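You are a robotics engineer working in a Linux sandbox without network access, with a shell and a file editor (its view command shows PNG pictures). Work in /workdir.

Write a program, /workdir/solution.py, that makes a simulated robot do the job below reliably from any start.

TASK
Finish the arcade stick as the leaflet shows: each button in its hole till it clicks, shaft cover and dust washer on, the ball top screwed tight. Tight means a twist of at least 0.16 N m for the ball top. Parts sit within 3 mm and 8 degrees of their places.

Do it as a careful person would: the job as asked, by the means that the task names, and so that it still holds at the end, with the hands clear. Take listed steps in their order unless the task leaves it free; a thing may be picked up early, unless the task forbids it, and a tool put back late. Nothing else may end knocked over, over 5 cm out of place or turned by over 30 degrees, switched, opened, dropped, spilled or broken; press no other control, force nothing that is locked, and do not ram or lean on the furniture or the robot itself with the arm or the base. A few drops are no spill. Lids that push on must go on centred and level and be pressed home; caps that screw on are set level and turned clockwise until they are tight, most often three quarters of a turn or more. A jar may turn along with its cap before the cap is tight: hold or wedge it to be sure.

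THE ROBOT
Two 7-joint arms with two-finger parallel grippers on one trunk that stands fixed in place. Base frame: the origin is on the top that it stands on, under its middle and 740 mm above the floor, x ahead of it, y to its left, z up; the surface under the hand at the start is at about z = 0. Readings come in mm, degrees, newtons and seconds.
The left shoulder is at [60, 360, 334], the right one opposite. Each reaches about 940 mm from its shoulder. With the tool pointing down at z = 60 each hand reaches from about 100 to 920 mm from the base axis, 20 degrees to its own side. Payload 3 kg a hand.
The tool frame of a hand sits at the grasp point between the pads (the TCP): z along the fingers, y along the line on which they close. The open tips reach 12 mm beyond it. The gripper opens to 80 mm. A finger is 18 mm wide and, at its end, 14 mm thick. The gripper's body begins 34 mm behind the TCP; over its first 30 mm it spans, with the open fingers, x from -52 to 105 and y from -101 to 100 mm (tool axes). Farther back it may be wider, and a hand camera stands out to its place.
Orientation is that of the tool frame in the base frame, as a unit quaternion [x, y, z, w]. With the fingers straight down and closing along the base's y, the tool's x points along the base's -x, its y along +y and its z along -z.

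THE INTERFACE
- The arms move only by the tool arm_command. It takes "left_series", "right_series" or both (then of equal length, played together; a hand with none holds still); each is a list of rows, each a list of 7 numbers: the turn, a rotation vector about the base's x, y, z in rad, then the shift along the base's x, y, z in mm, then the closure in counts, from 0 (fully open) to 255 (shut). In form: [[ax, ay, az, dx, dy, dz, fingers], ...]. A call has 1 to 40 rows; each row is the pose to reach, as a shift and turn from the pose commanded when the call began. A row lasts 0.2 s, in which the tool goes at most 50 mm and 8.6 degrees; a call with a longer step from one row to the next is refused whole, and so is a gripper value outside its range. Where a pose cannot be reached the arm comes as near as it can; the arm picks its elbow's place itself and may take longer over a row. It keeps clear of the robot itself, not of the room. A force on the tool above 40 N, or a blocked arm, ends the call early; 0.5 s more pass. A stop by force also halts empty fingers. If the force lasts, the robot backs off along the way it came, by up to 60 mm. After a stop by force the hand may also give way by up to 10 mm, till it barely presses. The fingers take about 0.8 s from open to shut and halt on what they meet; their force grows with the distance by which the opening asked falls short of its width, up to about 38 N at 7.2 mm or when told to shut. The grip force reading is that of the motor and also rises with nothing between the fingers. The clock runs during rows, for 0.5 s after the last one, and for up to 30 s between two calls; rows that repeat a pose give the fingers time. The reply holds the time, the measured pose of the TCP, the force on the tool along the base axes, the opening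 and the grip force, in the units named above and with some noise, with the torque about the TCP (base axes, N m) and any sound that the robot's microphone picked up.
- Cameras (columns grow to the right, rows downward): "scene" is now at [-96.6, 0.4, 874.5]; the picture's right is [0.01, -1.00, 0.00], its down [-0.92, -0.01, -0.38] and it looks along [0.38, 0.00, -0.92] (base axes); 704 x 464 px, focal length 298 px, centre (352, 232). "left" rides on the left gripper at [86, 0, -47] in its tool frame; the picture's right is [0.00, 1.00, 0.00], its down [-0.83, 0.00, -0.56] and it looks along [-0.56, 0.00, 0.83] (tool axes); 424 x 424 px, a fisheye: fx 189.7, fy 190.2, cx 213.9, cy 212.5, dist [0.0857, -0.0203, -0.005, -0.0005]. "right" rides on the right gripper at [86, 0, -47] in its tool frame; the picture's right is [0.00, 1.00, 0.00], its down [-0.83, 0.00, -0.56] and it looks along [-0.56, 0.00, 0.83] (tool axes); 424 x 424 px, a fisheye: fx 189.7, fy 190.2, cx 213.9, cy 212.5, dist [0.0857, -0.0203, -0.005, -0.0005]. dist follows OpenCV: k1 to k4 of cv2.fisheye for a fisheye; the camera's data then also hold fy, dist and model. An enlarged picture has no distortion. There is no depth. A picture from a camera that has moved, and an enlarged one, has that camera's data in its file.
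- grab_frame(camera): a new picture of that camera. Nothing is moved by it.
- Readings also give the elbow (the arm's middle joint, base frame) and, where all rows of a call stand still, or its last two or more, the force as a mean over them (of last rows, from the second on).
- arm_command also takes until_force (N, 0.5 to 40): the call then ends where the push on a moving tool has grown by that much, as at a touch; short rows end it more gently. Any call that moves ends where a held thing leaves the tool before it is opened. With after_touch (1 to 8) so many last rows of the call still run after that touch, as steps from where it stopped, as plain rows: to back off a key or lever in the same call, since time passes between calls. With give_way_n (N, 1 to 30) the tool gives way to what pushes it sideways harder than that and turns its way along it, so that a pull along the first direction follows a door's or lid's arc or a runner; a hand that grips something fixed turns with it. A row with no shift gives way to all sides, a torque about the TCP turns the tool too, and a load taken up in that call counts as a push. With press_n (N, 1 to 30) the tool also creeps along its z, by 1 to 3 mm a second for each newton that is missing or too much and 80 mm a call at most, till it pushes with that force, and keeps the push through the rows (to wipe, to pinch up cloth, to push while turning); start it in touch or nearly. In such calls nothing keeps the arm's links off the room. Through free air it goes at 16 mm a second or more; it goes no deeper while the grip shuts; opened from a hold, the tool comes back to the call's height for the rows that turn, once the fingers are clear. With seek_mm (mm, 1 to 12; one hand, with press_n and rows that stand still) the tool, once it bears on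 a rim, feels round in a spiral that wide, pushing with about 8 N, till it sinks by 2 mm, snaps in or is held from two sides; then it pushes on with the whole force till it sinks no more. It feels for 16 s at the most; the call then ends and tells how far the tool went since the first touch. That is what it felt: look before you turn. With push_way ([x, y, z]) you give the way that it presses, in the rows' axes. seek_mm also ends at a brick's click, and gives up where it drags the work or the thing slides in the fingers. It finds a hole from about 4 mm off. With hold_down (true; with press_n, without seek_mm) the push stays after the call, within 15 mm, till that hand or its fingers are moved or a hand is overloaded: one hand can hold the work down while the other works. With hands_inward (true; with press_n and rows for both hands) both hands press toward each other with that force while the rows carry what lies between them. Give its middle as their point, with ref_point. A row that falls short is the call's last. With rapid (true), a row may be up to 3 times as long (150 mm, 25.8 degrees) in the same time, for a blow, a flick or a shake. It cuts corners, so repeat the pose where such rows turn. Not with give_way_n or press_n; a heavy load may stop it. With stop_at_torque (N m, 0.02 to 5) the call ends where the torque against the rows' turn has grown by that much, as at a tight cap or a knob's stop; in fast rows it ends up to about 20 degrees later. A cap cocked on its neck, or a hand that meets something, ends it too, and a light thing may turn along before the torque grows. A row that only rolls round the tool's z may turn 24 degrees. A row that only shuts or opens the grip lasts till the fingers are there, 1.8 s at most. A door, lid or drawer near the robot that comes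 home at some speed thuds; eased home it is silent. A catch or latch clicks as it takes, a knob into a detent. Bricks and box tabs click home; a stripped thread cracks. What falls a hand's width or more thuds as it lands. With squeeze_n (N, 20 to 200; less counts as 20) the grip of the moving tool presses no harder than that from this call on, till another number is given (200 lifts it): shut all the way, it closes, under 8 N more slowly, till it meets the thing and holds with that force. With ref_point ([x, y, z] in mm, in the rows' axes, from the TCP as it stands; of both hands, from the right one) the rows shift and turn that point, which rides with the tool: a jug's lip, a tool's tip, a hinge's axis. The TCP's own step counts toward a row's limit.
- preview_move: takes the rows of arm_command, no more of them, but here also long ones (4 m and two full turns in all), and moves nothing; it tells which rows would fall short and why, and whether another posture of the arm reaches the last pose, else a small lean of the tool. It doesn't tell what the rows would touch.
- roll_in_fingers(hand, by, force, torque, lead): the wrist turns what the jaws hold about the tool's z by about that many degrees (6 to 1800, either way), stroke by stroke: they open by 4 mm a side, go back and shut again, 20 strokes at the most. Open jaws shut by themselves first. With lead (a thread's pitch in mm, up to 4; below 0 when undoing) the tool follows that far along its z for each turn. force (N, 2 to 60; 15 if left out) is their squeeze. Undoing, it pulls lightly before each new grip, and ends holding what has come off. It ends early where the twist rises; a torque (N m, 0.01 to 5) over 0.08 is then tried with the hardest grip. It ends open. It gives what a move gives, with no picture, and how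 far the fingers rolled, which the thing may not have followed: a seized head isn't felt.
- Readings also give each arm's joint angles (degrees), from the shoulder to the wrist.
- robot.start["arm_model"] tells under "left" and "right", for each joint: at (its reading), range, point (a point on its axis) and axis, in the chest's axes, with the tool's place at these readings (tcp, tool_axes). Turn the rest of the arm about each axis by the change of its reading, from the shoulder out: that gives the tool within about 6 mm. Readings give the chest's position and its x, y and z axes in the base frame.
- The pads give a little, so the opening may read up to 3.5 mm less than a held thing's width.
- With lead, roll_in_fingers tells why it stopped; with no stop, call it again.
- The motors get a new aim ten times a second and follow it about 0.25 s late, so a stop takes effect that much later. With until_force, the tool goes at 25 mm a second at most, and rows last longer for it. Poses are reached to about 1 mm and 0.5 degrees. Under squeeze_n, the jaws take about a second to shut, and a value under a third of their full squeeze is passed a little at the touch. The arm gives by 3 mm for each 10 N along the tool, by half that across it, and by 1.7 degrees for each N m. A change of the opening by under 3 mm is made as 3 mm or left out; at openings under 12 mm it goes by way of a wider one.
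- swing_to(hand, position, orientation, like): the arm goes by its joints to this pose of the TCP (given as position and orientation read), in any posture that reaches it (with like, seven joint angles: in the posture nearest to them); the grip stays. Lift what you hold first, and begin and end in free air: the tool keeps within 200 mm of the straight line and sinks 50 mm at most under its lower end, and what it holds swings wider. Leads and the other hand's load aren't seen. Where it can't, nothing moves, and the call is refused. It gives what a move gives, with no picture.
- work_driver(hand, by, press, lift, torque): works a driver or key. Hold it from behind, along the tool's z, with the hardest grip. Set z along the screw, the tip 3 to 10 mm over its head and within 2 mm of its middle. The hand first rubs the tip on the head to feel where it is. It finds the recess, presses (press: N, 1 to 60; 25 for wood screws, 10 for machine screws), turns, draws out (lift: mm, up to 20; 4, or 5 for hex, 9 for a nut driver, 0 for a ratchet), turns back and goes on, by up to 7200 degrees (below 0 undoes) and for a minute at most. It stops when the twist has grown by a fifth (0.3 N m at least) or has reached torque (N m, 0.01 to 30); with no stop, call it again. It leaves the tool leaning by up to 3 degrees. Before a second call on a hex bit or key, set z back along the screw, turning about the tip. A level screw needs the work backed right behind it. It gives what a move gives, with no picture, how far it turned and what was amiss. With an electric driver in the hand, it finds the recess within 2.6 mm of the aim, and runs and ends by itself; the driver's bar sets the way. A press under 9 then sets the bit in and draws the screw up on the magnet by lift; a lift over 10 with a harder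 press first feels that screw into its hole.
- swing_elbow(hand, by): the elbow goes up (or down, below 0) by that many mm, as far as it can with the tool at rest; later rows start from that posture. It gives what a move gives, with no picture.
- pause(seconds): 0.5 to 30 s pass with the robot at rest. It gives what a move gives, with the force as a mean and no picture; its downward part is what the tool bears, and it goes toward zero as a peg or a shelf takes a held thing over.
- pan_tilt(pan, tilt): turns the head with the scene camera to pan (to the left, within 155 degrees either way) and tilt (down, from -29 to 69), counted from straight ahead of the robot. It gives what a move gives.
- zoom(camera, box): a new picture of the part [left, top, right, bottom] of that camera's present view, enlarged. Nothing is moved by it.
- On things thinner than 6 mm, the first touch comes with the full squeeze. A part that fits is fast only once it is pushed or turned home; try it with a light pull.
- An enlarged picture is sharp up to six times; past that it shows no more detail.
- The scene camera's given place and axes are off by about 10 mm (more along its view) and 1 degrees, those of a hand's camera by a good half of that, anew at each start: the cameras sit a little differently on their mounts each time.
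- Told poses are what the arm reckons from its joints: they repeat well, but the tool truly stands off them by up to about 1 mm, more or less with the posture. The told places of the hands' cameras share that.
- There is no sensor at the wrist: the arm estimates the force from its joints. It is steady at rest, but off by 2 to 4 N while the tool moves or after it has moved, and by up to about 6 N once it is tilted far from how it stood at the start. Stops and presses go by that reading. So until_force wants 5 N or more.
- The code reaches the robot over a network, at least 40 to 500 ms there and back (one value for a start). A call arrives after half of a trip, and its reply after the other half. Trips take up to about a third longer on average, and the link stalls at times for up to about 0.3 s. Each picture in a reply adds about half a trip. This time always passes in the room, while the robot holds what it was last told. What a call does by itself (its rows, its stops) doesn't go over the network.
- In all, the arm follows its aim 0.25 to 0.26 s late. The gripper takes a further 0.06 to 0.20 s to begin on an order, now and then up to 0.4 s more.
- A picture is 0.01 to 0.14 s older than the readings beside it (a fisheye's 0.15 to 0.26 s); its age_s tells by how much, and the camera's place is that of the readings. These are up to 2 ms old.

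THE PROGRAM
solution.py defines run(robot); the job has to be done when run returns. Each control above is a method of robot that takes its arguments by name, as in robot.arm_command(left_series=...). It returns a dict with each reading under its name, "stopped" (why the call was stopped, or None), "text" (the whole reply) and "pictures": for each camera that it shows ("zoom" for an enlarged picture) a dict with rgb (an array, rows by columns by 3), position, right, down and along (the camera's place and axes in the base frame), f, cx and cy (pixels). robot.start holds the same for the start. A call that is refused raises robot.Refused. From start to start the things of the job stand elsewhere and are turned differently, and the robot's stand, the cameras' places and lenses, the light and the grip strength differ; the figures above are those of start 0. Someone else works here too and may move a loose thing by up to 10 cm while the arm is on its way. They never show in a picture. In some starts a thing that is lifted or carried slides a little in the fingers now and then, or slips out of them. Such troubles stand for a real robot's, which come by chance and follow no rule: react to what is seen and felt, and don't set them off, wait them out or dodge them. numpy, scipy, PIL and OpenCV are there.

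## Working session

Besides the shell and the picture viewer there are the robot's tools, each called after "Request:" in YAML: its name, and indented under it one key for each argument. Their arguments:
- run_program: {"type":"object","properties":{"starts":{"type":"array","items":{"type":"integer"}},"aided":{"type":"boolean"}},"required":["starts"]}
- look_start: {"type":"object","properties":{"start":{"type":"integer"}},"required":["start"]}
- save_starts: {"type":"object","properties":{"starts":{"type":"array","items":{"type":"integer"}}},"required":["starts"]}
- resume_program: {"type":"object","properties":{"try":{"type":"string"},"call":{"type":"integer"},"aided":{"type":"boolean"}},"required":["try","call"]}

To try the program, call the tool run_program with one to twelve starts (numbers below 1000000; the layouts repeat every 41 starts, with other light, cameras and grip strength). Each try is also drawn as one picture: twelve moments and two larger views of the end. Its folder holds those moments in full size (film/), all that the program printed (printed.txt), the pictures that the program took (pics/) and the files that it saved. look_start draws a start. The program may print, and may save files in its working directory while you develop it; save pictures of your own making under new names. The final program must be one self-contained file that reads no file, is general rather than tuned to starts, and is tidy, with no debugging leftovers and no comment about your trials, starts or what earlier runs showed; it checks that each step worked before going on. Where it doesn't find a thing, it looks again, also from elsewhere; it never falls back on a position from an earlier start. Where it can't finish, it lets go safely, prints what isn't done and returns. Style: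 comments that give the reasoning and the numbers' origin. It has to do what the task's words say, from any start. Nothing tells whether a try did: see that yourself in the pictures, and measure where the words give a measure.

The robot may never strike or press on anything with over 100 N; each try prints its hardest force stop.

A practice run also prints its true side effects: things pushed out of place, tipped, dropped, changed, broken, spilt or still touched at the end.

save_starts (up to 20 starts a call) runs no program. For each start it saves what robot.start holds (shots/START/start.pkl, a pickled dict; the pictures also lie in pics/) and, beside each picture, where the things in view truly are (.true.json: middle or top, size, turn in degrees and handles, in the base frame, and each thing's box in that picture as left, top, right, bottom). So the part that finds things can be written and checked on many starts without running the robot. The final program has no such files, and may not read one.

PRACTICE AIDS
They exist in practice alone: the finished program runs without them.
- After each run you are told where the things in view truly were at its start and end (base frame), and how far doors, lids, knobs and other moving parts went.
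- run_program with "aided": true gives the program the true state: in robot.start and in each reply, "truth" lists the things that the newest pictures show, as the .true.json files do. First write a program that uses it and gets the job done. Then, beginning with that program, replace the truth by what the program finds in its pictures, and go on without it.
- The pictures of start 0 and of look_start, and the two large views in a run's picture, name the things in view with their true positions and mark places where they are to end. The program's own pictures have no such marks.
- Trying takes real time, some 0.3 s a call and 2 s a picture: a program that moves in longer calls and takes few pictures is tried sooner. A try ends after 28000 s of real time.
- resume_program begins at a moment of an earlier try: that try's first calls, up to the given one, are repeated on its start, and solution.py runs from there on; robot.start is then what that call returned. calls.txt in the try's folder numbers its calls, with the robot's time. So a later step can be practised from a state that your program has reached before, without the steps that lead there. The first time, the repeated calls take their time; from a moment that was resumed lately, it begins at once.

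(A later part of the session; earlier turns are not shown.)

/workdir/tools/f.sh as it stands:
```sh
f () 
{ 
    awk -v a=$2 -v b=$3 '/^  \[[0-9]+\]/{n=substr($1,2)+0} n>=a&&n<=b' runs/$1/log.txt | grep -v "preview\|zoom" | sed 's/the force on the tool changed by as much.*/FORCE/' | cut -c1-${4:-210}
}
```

```bash
cd /workdir; . tools/f.sh; grep -h DROPPED runs/023_*/log.txt | cut -c1-150; for r in 023_start42 023_start52; do grep -B4 "slipped from" runs/$r/log.txt | grep -v preview | cut -c1-200; done
```

```text
DROPPED hole [ 339.67 -101.67   52.5 ] 14 [([310.0, -309.0, 14.0], 0), ([345.0, -102.0, 60.0], 35)]
DROPPED table [ 364. -276.    0.] 102 [([321.0, -274.0, 14.0], 0)]
DROPPED panel [308.27 -46.11  52.5 ] 54 [([312.0, -45.0, 66.0], 0), ([254.0, -249.0, 14.0], 0)]
DROPPED table [ 330. -238.    0.] 81 [([332.0, -27.0, 47.0], 0), ([333.0, -240.0, 16.0], 84)]
DROPPED tip [ 400. -366.    0.] 68 [([401.0, -368.0, 14.0], 0), ([327.0, -288.0, 14.0], 0)]
DROPPED panel [ 229.12 -109.88   52.5 ] 29 [([218.0, -312.0, 14.0], 0), ([193.0, -145.0, 66.0], 180)]
DROPPED panel [233.12  34.34  52.5 ] 54 [([234.0, 37.0, 66.0], 0), ([189.0, -64.0, 47.0], 0)]
DROPPED panel [ 206.22 -140.9    52.5 ] 49 [([158.0, 4.0, 47.0], 0), ([150.0, -122.0, 66.0], 180)]
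DROPPED hole [226.91 -57.43  52.5 ] 14 [([230.0, -55.0, 60.0], 25)]
DROPPED tip [382. -40.   0.] 92 [([363.0, -121.0, 13.0], 84)]
DROPPED tip [ 442. -306.    0.] 81 [([432.0, -304.0, 14.0], 0), ([231.0, -192.0, 14.0], 0)]
DROPPED tip [ 442. -306.    0.] 95 [([425.0, -367.0, 14.0], 180)]
DROPPED hole [280.69  30.43  52.5 ] 14 [([287.0, 37.0, 60.0], 34), ([167.0, -156.0, 14.0], 0)]
DROPPED panel [296.95  -2.23  52.5 ] 51 [([335.0, -44.0, 47.0], 0), ([320.0, -118.0, 17.0], 85)]
DROPPED panel [324.81  59.65  52.5 ] 29 [([326.0, 111.0, 66.0], 180)]
DROPPED table [ 250. -182.    0.] 103 [([141.0, -302.0, 13.0], 84)]
DROPPED hole [293.06 -67.88  52.5 ] 14 [([304.0, -315.0, 14.0], 0), ([295.0, -61.0, 60.0], 33)]
DROPPED hole [280.81 -25.43  52.5 ] 14 [([282.0, -26.0, 64.0], 36)]
  [93] 196.5s arm r 8  at [97.1, 136.6, 89.4] f [-1.9, -0.5, 0.5] tz 0.06 w 31.8 
CHOOSE right [156.47 -65.09 135.08] yaw 225 pitch -4.5 cost 94.1 best 94.1 crowd 0.0 way [135, 135, 140, 140, 140]
  [95] 203.7s arm r 40  at [420.6, 4.2, 138.2] f [-0.4, -0.5, 0.5] tz 0.03 w 0.0 stopped in row 33 (right hand): the held thing left the tool; the commanded pose is now the measured one
!!! Setback: the part slipped from the fingers
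--
  [544] 1160.6s arm l 9  at [243.5, -54.6, 104.1] f [0.7, -0.7, 0.5] tz -0.12 w 43.0 hardest press of base, trunk or arm so far: 32 N
  [545] 1163.2s arm l 10 {'until_force': 8} at [243.8, -54.4, 78.7] f [-0.6, -0.7, 0.5] tz -0.13 w 43.0 hardest press of base, trunk or arm so far: 32 N
  [546] 1164.9s arm l 1 {'squeeze_n': 200} at [245.4, -54.3, 81.1] f [1.5, 1.2, 5.2] tz -0.35 w 13.6 hardest press of base, trunk or arm so far: 32 N
  [547] 1165.8s arm l 8  at [247.6, -55.0, 86.5] f [2.6, -0.6, 7.3] tz -0.2 w 0.0 hardest press of base, trunk or arm so far: 32 N | stopped in row 2 (left hand): the force on the tool passed its limi
!!! Setback: the part slipped from the fingers
--
  [744] 1634.1s arm r 8  at [367.1, -122.6, 80.1] f [-0.5, 0.1, 0.1] tz 0.07 w 28.3 hardest press of base, trunk or arm so far: 32 N
CHOOSE right [ 375.38 -300.95   21.14] yaw 60 pitch 3.2 cost 356.0 best 354.0 crowd 0.0 way [135, 135, 51]
  [746] 1638.5s arm r 16  at [375.0, -287.2, 135.0] f [-0.6, 0.9, -0.2] tz -0.06 w 0.0 heard: thud | hardest press of base, trunk or arm so far: 32 N | stopped in row 14 (right hand): the held thing l
!!! Setback: the part slipped from the fingers
  [140] 289.8s arm r 8  at [537.2, -431.1, 74.7] f [1.1, 2.2, -1.2] tz 0.13 w 32.0 
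CHOOSE right [ 515.18 -393.14   28.25] yaw -60 pitch -33.0 cost 28.1 best 16.1 crowd 0.0 way [200, 200, 58]
  [142] 293.1s arm r 19  at [532.9, -423.6, 200.0] f [1.0, 1.8, 0.1] tz 0.14 w 0.0 heard: thud | stopped in row 9 (right hand): the held thing left the tool; the commanded pose is now the measured one
!!! Setback: the part slipped from the fingers
```

```bash
cd /workdir; . tools/f.sh; f 023_start41 52 175 250 | grep -v "^SURVEY\|^  \[.*arm . 1  at\|=== STEP\|swi\|^CASE" | grep -v "^  \[" | head -60; grep -B2 "move was stopped" runs/023_*/log.txt | cut -c1-220
```

```text
DROPPED hole [ 339.67 -101.67   52.5 ] 14 [([310.0, -309.0, 14.0], 0), ([345.0, -102.0, 60.0], 35)]
!!! Setback: dev drop
LOCATE [ 340.53 -101.67   67.  ] 1.17 alone 1.0 (52.5, 45.5, 33.0)
CHOOSE right [ 340.53 -101.67   82.7 ] yaw -15 pitch 0.0 cost 6.4 best 6.4 crowd 0.0 way [400, 400, 142, 142, 142]
EXAMINE red button spot off [-4.47  0.33  7.  ] true tilt 35 | found orange button [ 358.69 -102.41   45.9 ] tilt 84.2 off [ 274.69 -193.41   31.9 ] true tilt 0 [('red', 52.5, 0.45), ('red', 45.5, 0.57), ('red', 33.0, 0.59), ('bal', 52.5, 0.5), ('bal
!!! Setback: no red button is at [ 341. -102.]
LOCATE [ 309.94 -309.19   14.5 ] 1.0 alone 1.0 (0, 10.0)
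CHOOSE left [ 309.91 -309.09   30.21] yaw -75 pitch -3.0 cost 12.4 best 11.7 crowd 0.0 way [399, 300, 90]
!!! Setback: a move was stopped
LOCATE [171.14  97.38  14.5 ] 0.99 alone 1.0 (0, 10.0)
CHOOSE right [171.14  97.38  30.2 ] yaw 15 pitch 0.0 cost 7.6 best 7.6 crowd 0.0 way [400, 400, 135, 135, 90]
EXAMINE red button spot off [-173.86  199.38  -45.5 ] true tilt 35 | found ball top [170.38  97.7   15.28] tilt 0.0 off [ 0.38 -0.3  -0.72] true tilt 0 [('red', 0, 0.36), ('bal', 0, 0.83), ('ora', 0, 0.35)]
!!! Setback: no red button is at [171.  97.]
LOCATE [ 340.69 -101.8    67.  ] 1.17 alone 1.0 (52.5, 45.5, 33.0)
CHOOSE right [ 340.69 -101.8    82.7 ] yaw -15 pitch 0.0 cost 6.3 best 6.3 crowd 0.0 way [399, 399, 142, 142, 142]
EXAMINE red button spot off [-4.31  0.2   7.  ] true tilt 35 | found orange button [ 358.62 -102.06   45.9 ] tilt 84.1 off [ 274.62 -193.06   31.9 ] true tilt 0 [('red', 52.5, 0.44), ('red', 45.5, 0.56), ('red', 33.0, 0.62), ('bal', 52.5, 0.49), ('ba
CHOOSE right [ 361.22 -105.08   68.85] yaw -11 pitch 45.0 cost 153.4 best 140.0 crowd 0.0 way [142, 135, 118]
EXAMINE red button spot off [-4.31  0.2   7.  ] true tilt 35 | found red button [ 344.07 -102.27   63.78] tilt 23.2 off [-0.93 -0.27  3.78] true tilt 35 [('red', 52.5, 0.59), ('red', 45.5, 0.72), ('red', 33.0, 0.58), ('bal', 52.5, 0.58), ('bal', 45.5
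CHOOSE right [ 347.89 -103.64   79.16] yaw -20 pitch 24.0 cost 15.4 best 15.4 crowd 0.0 way [135, 136, 136]
EXAMINE red button spot off [-4.31  0.2   7.  ] true tilt 35 | found red button [ 349.57 -104.67   48.55] tilt 90.6 off [  4.57  -2.67 -11.45] true tilt 35 [('red', 52.5, 0.6), ('red', 45.5, 0.7), ('red', 33.0, 0.82), ('bal', 52.5, 0.56), ('bal', 45.
CHOOSE right [ 357.62 -108.61   68.72] yaw -26 pitch 48.0 cost 251.4 best 235.1 crowd 0.0 way [136, 135, 117]
EXAMINE red button spot off [-4.31  0.2   7.  ] true tilt 35 | found red button [ 344.61 -102.14   63.63] tilt 24.7 off [-0.39 -0.14  3.63] true tilt 35 [('red', 52.5, 0.58), ('red', 45.5, 0.74), ('red', 33.0, 0.55), ('bal', 52.5, 0.58), ('bal', 45.5
CHOOSE right [ 348.77 -103.67   78.98] yaw -20 pitch 27.0 cost 334.4 best 334.4 crowd 0.0 way [135, 135, 135]
EXAMINE red button spot off [-4.31  0.2   7.  ] true tilt 35 | found red button [ 349.32 -104.73   48.64] tilt 89.8 off [  4.32  -2.73 -11.36] true tilt 35 [('red', 52.5, 0.63), ('red', 45.5, 0.72), ('red', 33.0, 0.81), ('bal', 52.5, 0.56), ('bal', 4
!!! Setback: the views of the red button disagree
LOCATE [171.14  97.38  14.5 ] 0.99 alone 1.0 (0, 10.0)
CHOOSE right [171.14  97.38  30.2 ] yaw 15 pitch 0.0 cost 7.6 best 7.6 crowd 0.0 way [399, 399, 135, 135, 90]
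EXAMINE red button spot off [-173.86  199.38  -45.5 ] true tilt 35 | found ball top [170.46  97.91  15.3 ] tilt 0.0 off [ 0.46 -0.09 -0.7 ] true tilt 0 [('red', 0, 0.37), ('bal', 0, 0.85), ('ora', 0, 0.35)]
!!! Setback: no red button is at [171.  97.]
LOCATE [ 309.53 -309.12   14.5 ] 0.89 alone 1.0 (0, 10.0)
CHOOSE left [ 309.5  -309.02   30.21] yaw -75 pitch -3.0 cost 12.3 best 11.7 crowd 0.0 way [399, 300, 90]
!!! Setback: a move was stopped
CHOOSE left [490.   0. 300.] yaw -180 pitch 0.0 cost 0.0 best 0.0 crowd 0.0 way [399, 300, 300]
LOCATE [357.48 -98.78  67.  ] 1.07 alone 1.0 (52.5, 45.5, 33.0)
CHOOSE left [362.08 -97.55  83.24] yaw -165 pitch 6.0 cost 34.3 best 2.2 crowd 0.0 way [299, 143, 143]
EXAMINE red button spot off [12.48  3.22  7.  ] true tilt 35 | found orange button [ 331.64 -108.04   45.97] tilt 87.9 off [ 247.64 -199.04   31.97] true tilt 0 [('red', 52.5, 0.46), ('red', 45.5, 0.72), ('red', 33.0, 0.61), ('bal', 52.5, 0.51), ('ba
!!! Setback: no red button is at [357. -99.]
CHOOSE left [490.   0. 300.] yaw -180 pitch 0.0 cost 0.0 best 0.0 crowd 0.0 way [400, 300, 300]
LOCATE [357.07 -98.65  67.  ] 1.07 alone 1.0 (52.5, 45.5, 33.0)
CHOOSE left [361.9  -97.36  82.7 ] yaw -165 pitch 0.0 cost 27.5 best 2.2 crowd 0.0 way [300, 142, 142]
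EXAMINE red button spot off [12.07  3.35  7.  ] true tilt 35 | found orange button [ 329.67 -109.19   46.31] tilt 86.9 off [ 245.67 -200.19   32.31] true tilt 0 [('red', 52.5, 0.45), ('red', 45.5, 0.7), ('red', 33.0, 0.61), ('bal', 52.5, 0.49), ('bal
!!! Setback: no free way is in reach
CHOOSE left [490.   0. 300.] yaw -180 pitch 0.0 cost 0.0 best 0.0 crowd 0.0 way [400, 300, 300]
CHOOSE left [490. 280. 300.] yaw -135 pitch 0.0 cost 4.5 best 4.5 crowd 0.0 way [299, 300, 300]
CHOOSE right [ 490. -280.  300.] yaw 135 pitch 0.0 cost 4.5 best 4.5 crowd 0.0 way [400, 300, 300]
LOCATE [ 354.6  -113.55   67.  ] 1.01 alone 1.0 (52.5, 45.5, 33.0)
CHOOSE right [ 358.13 -117.09   82.7 ] yaw 135 pitch 0.0 cost 27.6 best 2.8 crowd 0.0 way [299, 142, 142]
EXAMINE red button spot off [  9.6  -11.55   7.  ] true tilt 35 | found red button [ 349.52 -105.66   63.67] tilt 22.2 off [ 4.52 -3.66  3.67] true tilt 35 [('red', 52.5, 0.44), ('red', 45.5, 0.79), ('red', 33.0, 0.61), ('bal', 52.5, 0.46), ('bal', 4
CHOOSE right [ 355.11 -111.51   78.3 ] yaw 134 pitch -6.0 cost 119.2 best 28.2 crowd 0.0 way [142, 138, 138]
!!! Setback: the red button is not between the fingers
CHOOSE left [490.   0. 300.] yaw -180 pitch 0.0 cost 0.0 best 0.0 crowd 0.0 way [400, 300, 300]
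runs/023_start41/log.txt-  [68] 143.2s arm l 27  at [309.7, -307.0, 299.6] f [1.7, 1.0, -0.3] tz -0.12 w 42.9 
runs/023_start41/log.txt-  [69] 146.8s arm l 12 {'until_force': 12} at [309.6, -307.5, 227.0] f [2.9, 0.8, 0.5] tz -0.02 w 42.9 left hand out of reach, approached as far as the arm can: row 5 (row 5: the arm would meet t
runs/023_start41/log.txt:!!! Setback: a move was stopped
--
runs/023_start41/log.txt-  [119] 253.3s arm l 27  at [309.1, -307.2, 299.5] f [0.8, 1.4, -0.5] tz 0.05 w 42.9 
runs/023_start41/log.txt-  [120] 258.0s arm l 12 {'until_force': 12} at [309.3, -307.0, 218.0] f [1.5, -0.2, -0.5] tz -0.03 w 42.9 left hand out of reach, approached as far as the arm can: row 5 (row 5: the arm would mee
runs/023_start41/log.txt:!!! Setback: a move was stopped
--
runs/023_start42/log.txt-  [271] 569.4s arm r 12 {'until_force': 35} at [195.5, 14.9, 73.7] f [-1.5, -1.4, -0.2] tz 0.13 w 0.3 heard: snap | hardest press of base, trunk or arm so far: 32 N | stopped in row 9 (right hand
runs/023_start42/log.txt-  [272] 570.1s arm r 6  at [195.6, 15.0, 73.6] f [-0.2, -0.8, 0.1] tz 0.13 w 0.0 hardest press of base, trunk or arm so far: 32 N | stopped in row 1 (right hand): the force on the tool passed its
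runs/023_start42/log.txt:!!! Setback: a move was stopped
--
runs/023_start52/log.txt-CHOOSE left [ 389.87 -221.99   24.29] yaw -180 pitch 50.9 cost 3.6 best 3.3 crowd 0.0 way [135, 135, 54]
runs/023_start52/log.txt-  [803] 1733.0s arm l 29  at [377.3, -218.0, 135.0] f [0.3, 2.5, -0.4] tz -0.17 w 32.0 left hand out of reach, approached as far as the arm can: row 25 (row 25: the arm would meet the other arm; 
runs/023_start52/log.txt:!!! Setback: a move was stopped
--
runs/023_start58/log.txt-  [86] 196.4s arm l 27  at [302.2, -312.0, 299.5] f [-1.3, 0.2, -0.4] tz 0.1 w 42.9 
runs/023_start58/log.txt-  [87] 200.0s arm l 12 {'until_force': 12} at [302.1, -312.6, 253.1] f [0.3, 0.9, -1.2] tz 0.29 w 42.9 left hand out of reach, approached as far as the arm can: row 4 (row 4: the arm would meet t
runs/023_start58/log.txt:!!! Setback: a move was stopped
--
runs/023_start58/log.txt-  [130] 300.5s arm l 27  at [302.3, -312.0, 299.6] f [-0.6, 0.0, -0.2] tz 0.1 w 42.9 
runs/023_start58/log.txt-  [131] 304.1s arm l 12 {'until_force': 12} at [303.1, -312.3, 253.1] f [0.2, 0.3, 0.2] tz 0.33 w 42.9 left hand out of reach, approached as far as the arm can: row 4 (row 4: the arm would meet t
runs/023_start58/log.txt:!!! Setback: a move was stopped
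```

```bash
cd /workdir; ls; ls src dev tools runs | head -120; wc -l src/*.py; cat dev/build.sh
```

```text
__pycache__
dev
pics
runs
shots
solution.py
src
start0
tools
dev:
ba1.pkl
ba1.py
base.py
build.sh
chroma.py
hook.py
lib.py
picio.py
prof.py
t1.py
t10.py
t11.py
t12.py
t2.py
t3.py
t4.py
t5.py
t6.py
t7.py
t8.py
t9.py
trace.py
x1.py
x2.py
x3.py
x4.py

runs:
001_start0
003_start14
003_start17
003_start18
003_start6
004_start0
005_start0
006_start0
007_start0
008_start11
008_start16
008_start18
008_start4
008_start5
008_start7
009_start0
010_start0
011_start0
012_start0
013_start1
013_start10
013_start14
013_start17
013_start18
013_start4
013_start6
013_start9
014_start0
015_start0
016_start0
017_start0
017_start11
017_start12
017_start4
018_start0
018_start1
018_start2
018_start3
019_start0
020_start0
020_start18
020_start6
020_start9
021_start0
021_start17
021_start6
021_start9
022_start0
022_start14
022_start17
022_start6
023_start41
023_start42
023_start52
023_start58

src:
a_geometry.py
b_things.py
c_vision.py
d_arms.py
e_table.py
f_planning.py
g_job.py

tools:
ed.py
f.sh
mont.py
show.sh
  131 src/a_geometry.py
  221 src/b_things.py
  193 src/c_vision.py
  245 src/d_arms.py
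  219 src/e_table.py
  205 src/f_planning.py
  404 src/g_job.py
 1618 total
#!/bin/bash
# usage: build.sh [extra files...]  -> solution.py = src + extras
cd /workdir; cat src/*.py "$@" > solution.py; python3 -m py_compile solution.py && wc -l solution.py
```

```bash
cd /workdir; cat src/a_*.py src/b_*.py
```

```text
"""Finish the arcade stick: seven buttons, shaft cover, dust washer and ball top.

The scene camera maps the table. The hand cameras, first calibrated on the holes of the case,
measure each part before it is taken, again in the fingers, and again where it was put. A part
that cannot go in as it is held is set down upright on a free spot and taken anew.
Lengths are in mm, angles in degrees, forces in N; places are in the base frame.
"""
import copy
import heapq
from collections import namedtuple
from contextlib import suppress
from functools import lru_cache
from itertools import product

import cv2
import numpy as np
from scipy.spatial.transform import Rotation


class Setback(Exception):
    """A step did not go as planned; the job looks again and starts that step over."""


def expect(condition, trouble):
    if not condition:
        raise Setback(trouble)


# ------------------------------------------------------------------------------------ geometry

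EX, EY, UP = np.eye(3)


def unit(v):
    return v / (np.linalg.norm(v, axis=-1, keepdims=True) + 1e-12)


def distance(a, b):
    return float(np.linalg.norm(np.subtract(a, b)))


def angle(a, b):
    return float(np.degrees(np.arccos(np.clip(unit(a) @ unit(b), -1, 1))))


def wrap(degrees):
    return (degrees + 180) % 360 - 180


def heading(v):
    return float(np.degrees(np.arctan2(v[1], v[0])))


def spin(vector):
    return cv2.Rodrigues(np.array(vector, float))[0]


def turn(axis, degrees):
    return spin(np.radians(degrees) * axis)


def axes_about(z):
    """Right-handed axes (columns) whose third is z."""
    z = unit(z)
    x = unit(np.cross(EY if abs(z[1]) < 0.9 else EX, z))
    return np.column_stack([x, np.cross(z, x), z])


def at_height(point, z):
    return np.array([point[0], point[1], z], float)


def circle(count):
    a = np.linspace(0, 2 * np.pi, count, endpoint=False)
    return np.column_stack([np.cos(a), np.sin(a), np.zeros(count)])


def grid(*ticks):
    return np.stack(np.meshgrid(*ticks, indexing="ij"), -1).reshape(-1, len(ticks))


def disc(radius):
    """A round kernel; the radius is in pixels."""
    size = 2 * int(round(radius)) + 1
    return cv2.getStructuringElement(cv2.MORPH_ELLIPSE, (size, size))


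class Body:
    """Something with a place (at) and axes of its own (the columns of axes)."""

    def __init__(self, at, axes=np.eye(3)):
        self.at, self.axes = np.array(at, float), axes

    def local(self, points):
        return (points - self.at) @ self.axes

    def world(self, points):
        return self.at + np.asarray(points) @ self.axes.T

    def placed(self, at, axes=None):
        other = copy.copy(self)
        other.at, other.axes = np.array(at, float), self.axes if axes is None else axes
        return other

    def moved(self, step):
        """Shifted by step[:3] and turned about its own place by the rotation vector step[3:]."""
        return self.placed(self.at + step[:3], spin(step[3:]) @ self.axes)

    def seen_from(self, frame):
        return self.placed(frame.local(self.at), frame.axes.T @ self.axes)

    def carried_by(self, frame):
        return self.placed(frame.world(self.at), frame.axes @ self.axes)


class Box(Body):
    def __init__(self, x, y, z):
        spans = np.sort(np.array([x, y, z], float))
        super().__init__(spans.mean(1))
        self.half = (spans[:, 1] - spans[:, 0]) / 2

    def blocks(self, points, eye):
        """Whether it stands between each point and the eye."""
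        start = self.local(points)
        way = self.local(eye) - start + 1e-9
        first, last = np.sort([(-self.half - start) / way, (self.half - start) / way], 0)
        return np.maximum(first.max(-1), 0) < np.minimum(last.min(-1), 1)

    def skin(self, spacing):
        points = grid(*[np.linspace(-h, h, int(np.ceil(2 * h / spacing)) + 1) for h in self.half])
        return self.world(points[np.isclose(np.abs(points), self.half).any(1)])


# ---------------------------------------------------------------------------------- the things

class Shape:
    """A turned shape: its outer profile as (radius, height above its middle), from the foot up.

    grip is the height at which the pads take it, topple the tilt from which it still settles
    upright when let go (about half of its tipping angle), bore the radius of a through hole.
    """

    def __init__(self, profile, grip, topple, bore=0.):
        self.r, self.h = np.array(profile, float).T
        self.grip, self.topple, self.bore = grip, topple, bore
        self.radius, self.foot, self.top = self.r.max(), self.h[0], self.h[-1]


def button_shape(less):
    """Body, flange and domed cap; the small button is the large one with 3 mm less radius."""
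    profile = [(13.3, 0), (14.75, 1.5), (14.75, 20.4), (16.5, 20.4), (16.5, 24), (15.5, 24.8),
               (12.4, 24.8), (12.4, 27.2), (11.3, 28.1), (5, 29.1)]
    return Shape([(r - less, h - 14.5) for r, h in profile], grip=7.7, topple=15)


# All sizes were measured in calibrated pictures of the parts.
LARGE, SMALL = button_shape(0), button_shape(3)
TUBE = Shape([(6.5, -13.5), (6.5, 13.5)], grip=6, topple=7, bore=4.8)
RING = Shape([(19, -1), (19, 1)], grip=0, topple=40, bore=7.2)
# The ball is a sphere of 35 mm, cut flat 15.5 mm under its middle, where its hole is.
SPHERE = Shape([(17.5 * np.cos(a), 17.5 * np.sin(a)) for a in np.linspace(-1.088, 1.56, 22)],
               grip=0, topple=20)
SOCKET = 3.2  # the radius of that hole
SHAFT = Shape([(4.5, 0), (4.5, 28), (3, 28), (3, 37)], grip=0, topple=0)

Kind = namedtuple("Kind", "name colour shape")
RED, YELLOW, BLUE, GREEN = (Kind(f"{colour} button", colour, LARGE)
                            for colour in ("red", "yellow", "blue", "green"))
ORANGE = Kind("orange button", "orange", SMALL)
COVER = Kind("shaft cover", "white", TUBE)
WASHER = Kind("dust washer", "white", RING)
BALL = Kind("ball top", "red", SPHERE)
STICK = Kind("shaft", "white", SHAFT)

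# The leaflet's steps in its order. A seat is where the part's middle ends, from the middle of
# the panel: to the right, toward the START hole, and up.
Step = namedtuple("Step", "kind seat")
STEPS = [Step(RED, (86, 22, -5.9)), Step(YELLOW, (49, 24, -5.9)), Step(BLUE, (12, 12, -5.9)),
         Step(BLUE, (86, -17, -5.9)), Step(RED, (47, -15, -5.9)), Step(GREEN, (8, -27, -5.9)),
         Step(ORANGE, (-22, 58, -5.9)),
         Step(COVER, (-78, -8, 13.5)), Step(WASHER, (-78, -8, 1)), Step(BALL, (-78, -8, 44))]
BUTTON_STEPS, (COVER_STEP, WASHER_STEP, BALL_STEP) = STEPS[:7], STEPS[7:]
PANEL = 52.5  # height of the panel over the table

# Points on the edges that a camera should see, the directions across them (outward), and the
# colour on their inner side.
Edges = namedtuple("Edges", "points normals colour")


def ring_edges(middle, axes, radius, eye, colour):
    out = circle(40) @ axes.T
    points = middle + radius * out
    return Edges(points, unit(np.cross(np.cross(axes[:, 2], out), eye - points))
                 * np.sign((eye - middle) @ axes[:, 2]), colour)


def line_edges(start, end, normal, eye, colour):
    points = np.linspace(start, end, int(distance(start, end) / 4))
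    across = unit(np.cross(end - start, eye - points))
    return Edges(points, across * np.sign(across @ normal)[:, None], colour)


class Part(Body):
    def __init__(self, kind, at, axis=UP):
        super().__init__(at, axes_about(np.asarray(axis, float)))
        self.kind, self.shape = kind, kind.shape

    @property
    def axis(self):
        return self.axes[:, 2]

    @property
    def foot(self):
        return self.at + self.shape.foot * self.axis

    @property
    def tilt(self):
        tilt = angle(self.axis, UP)
        return min(tilt, 180 - tilt) if self.shape.bore else tilt

    @property
    def depth(self):
        """How far its lowest point lies under its middle."""
        rise = self.axis[2]
        return float((self.shape.r * np.sqrt(max(0., 1 - rise ** 2)) - self.shape.h * rise).max())

    def resting(self, level):
        return self.placed(at_height(self.at, level + self.depth))

    def skin(self):
        s = self.shape
        rings = zip(np.r_[s.r[0] / 2, s.r, s.r[-1] / 2], np.r_[s.foot, s.h, s.top])
        return self.world(np.vstack([r * circle(16) + h * UP for r, h in rings]))

    def blocks(self, points, eye):
        s, way = self.shape, unit(eye - points)
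        nearest = ((self.at - points) * way).sum(1)
        # Starting 1 mm out and allowing 0.2 mm keeps an edge from hiding itself.
        steps = np.maximum(nearest + np.linspace(-1, 1, 25)[:, None] * max(s.radius, s.top), 1)
        p = self.local(points + steps[..., None] * way)
        r = np.hypot(p[..., 0], p[..., 1])
        return ((r < np.interp(p[..., 2], s.h, s.r, left=0, right=0) - 0.2) & (r > s.bore)).any(0)

    def edges(self, eye):
        """Its outline, where the surface turns away from the eye, and the mouth of its bore."""
        s, e = self.shape, self.local(eye)
        if s is SPHERE:
            sight = axes_about(eye - self.at)
            back = s.radius ** 2 / distance(eye, self.at)
            rim = ring_edges(self.at + back * sight[:, 2], sight,
                             np.sqrt(s.radius ** 2 - back ** 2), eye, self.kind.colour)
            socket = ring_edges(self.foot, self.axes, SOCKET, eye, "dark")
            return [rim, socket] if e[2] < s.foot else [rim]
        r, h = np.r_[0, s.r, 0], np.r_[s.foot, s.h, s.top]
        lengths = np.hypot(np.diff(r), np.diff(h))
        out, up = np.diff(h) / lengths, -np.diff(r) / lengths
        around = circle(56)
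        points, normals = [], []
        facing = out[:, None] * (around @ e - r[:-1, None]) + (up * (e[2] - h[:-1]))[:, None] > 0
        for k in range(1, len(lengths)):
            if up[k] * out[k - 1] - out[k] * up[k - 1] > 0:  # a convex corner
                way = around[facing[k - 1] != facing[k]]
                p = r[k] * way + h[k] * UP
                n = unit(np.cross(np.cross(UP, way), e - p))
                mean = (out[k - 1] + out[k]) * way + (up[k - 1] + up[k]) * UP
                points.append(p)
                normals.append(n * np.sign((n * mean).sum(1))[:, None])
        for k in np.flatnonzero(out > 0.3):
            cosine = (r[k] - up[k] * (e[2] - h[k]) / out[k]) / max(np.hypot(*e[:2]), 1e-6)
            for side in (-1, 1) if abs(cosine) < 1 else ():
                way = turn(UP, heading(e) + side * np.degrees(np.arccos(cosine)))[:, 0]
                t = (np.arange(0.75, lengths[k], 1.5) / lengths[k])[:, None]
                points.append((r[k] + t * (r[k + 1] - r[k])) * way
                              + (h[k] + t * (h[k + 1] - h[k])) * UP)
                normals.append(np.tile(out[k] * way + up[k] * UP, (len(t), 1)))
        points, normals = self.world(np.vstack(points)), np.vstack(normals) @ self.axes.T
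        # An edge with the part itself behind it hardly shows.
        shows = ~self.blocks(points + 0.8 * normals, 2 * points - eye)
        found = [Edges(points[shows], normals[shows], self.kind.colour)]
        if s.bore and abs(e[2]) > s.top:
            mouth = self.world(np.sign(e[2]) * s.top * UP)
            found.append(ring_edges(mouth, self.axes, s.bore, eye, "white"))
        return found


class Case(Body):
    """Its place is the middle of its panel. done lists the steps whose parts are on it."""
    HALF = np.array([132., 87.])
    STRIPE = (112., -73.4, 1.4)  # the orange line: half length, place, half width
    DISC = 12.  # radius of the black disc round the shaft

    def __init__(self, at, yaw, done):
        super().__init__(at_height(at, PANEL), turn(UP, yaw))
        self.done = done

    def seated(self, step):
        return Part(step.kind, self.world(step.seat))

    def mouth(self, step):
        return self.world(at_height(step.seat, 0))

    def fittings(self):
        return [self.seated(step) for step in self.done] + [Part(STICK, self.mouth(COVER_STEP))]

    def block(self):
        x, y = self.HALF
        return Box((-x, x), (-y, y), (-PANEL, -1.5)).carried_by(self)

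    def covers(self, point, margin=0.):
        return bool((np.abs(self.local(point)[:2]) < self.HALF + margin).all())

    def blocks(self, points, eye):
        return np.any([thing.blocks(points, eye) for thing in [self.block(), *self.fittings()]], 0)

    def edges(self, eye):
        half, v, width = self.STRIPE
        found = [line_edges(self.world([-half, v + side * width, 0]),
                            self.world([half, v + side * width, 0]),
                            side * self.axes[:, 1], eye, "bright") for side in (-1, 1)]
        for step in BUTTON_STEPS:
            if step in self.done:
                for points, normals, colour in self.seated(step).edges(eye):
                    shows = points[:, 2] > self.at[2]
                    found.append(Edges(points[shows], normals[shows], colour))
            else:
                found.append(ring_edges(self.mouth(step) - 0.7 * UP, self.axes,
                                        step.kind.shape.r[1] + 0.3, eye, "dark"))
        if WASHER_STEP in self.done:
            return found + self.seated(WASHER_STEP).edges(eye)[:1]
        return found + [ring_edges(self.mouth(COVER_STEP), self.axes, self.DISC, eye, "dark")]


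class Board(Body):
    """The wooden board with three pegs on which the washer lies; its place is the washer's peg."""
    X, Y, HEIGHT = (-26., 70.), (-28., 72.), 10.
    SEAT = 22.  # how high the washer lies
    PEGS, PEG_HEIGHT = np.array([(0., 0., 0.), (24., 47., 0.), (47., 1., 0.)]), 26.

    def corners(self):
        return self.world([(self.X[i], self.Y[j], 0) for i, j in ((0, 0), (1, 0), (1, 1), (0, 1))])

    def covers(self, point):
        x, y, _ = self.local(point)
        return self.X[0] < x < self.X[1] and self.Y[0] < y < self.Y[1]

    def edges(self, eye):
        corners = self.corners() + self.HEIGHT * UP
        return [line_edges(a, b, np.cross(b - a, UP), eye, "white")
                for a, b in zip(corners, np.roll(corners, -1, 0))]

    def blocks(self, points, eye):
        return Box(self.X, self.Y, (0, self.HEIGHT - 1)).carried_by(self).blocks(points, eye)
```

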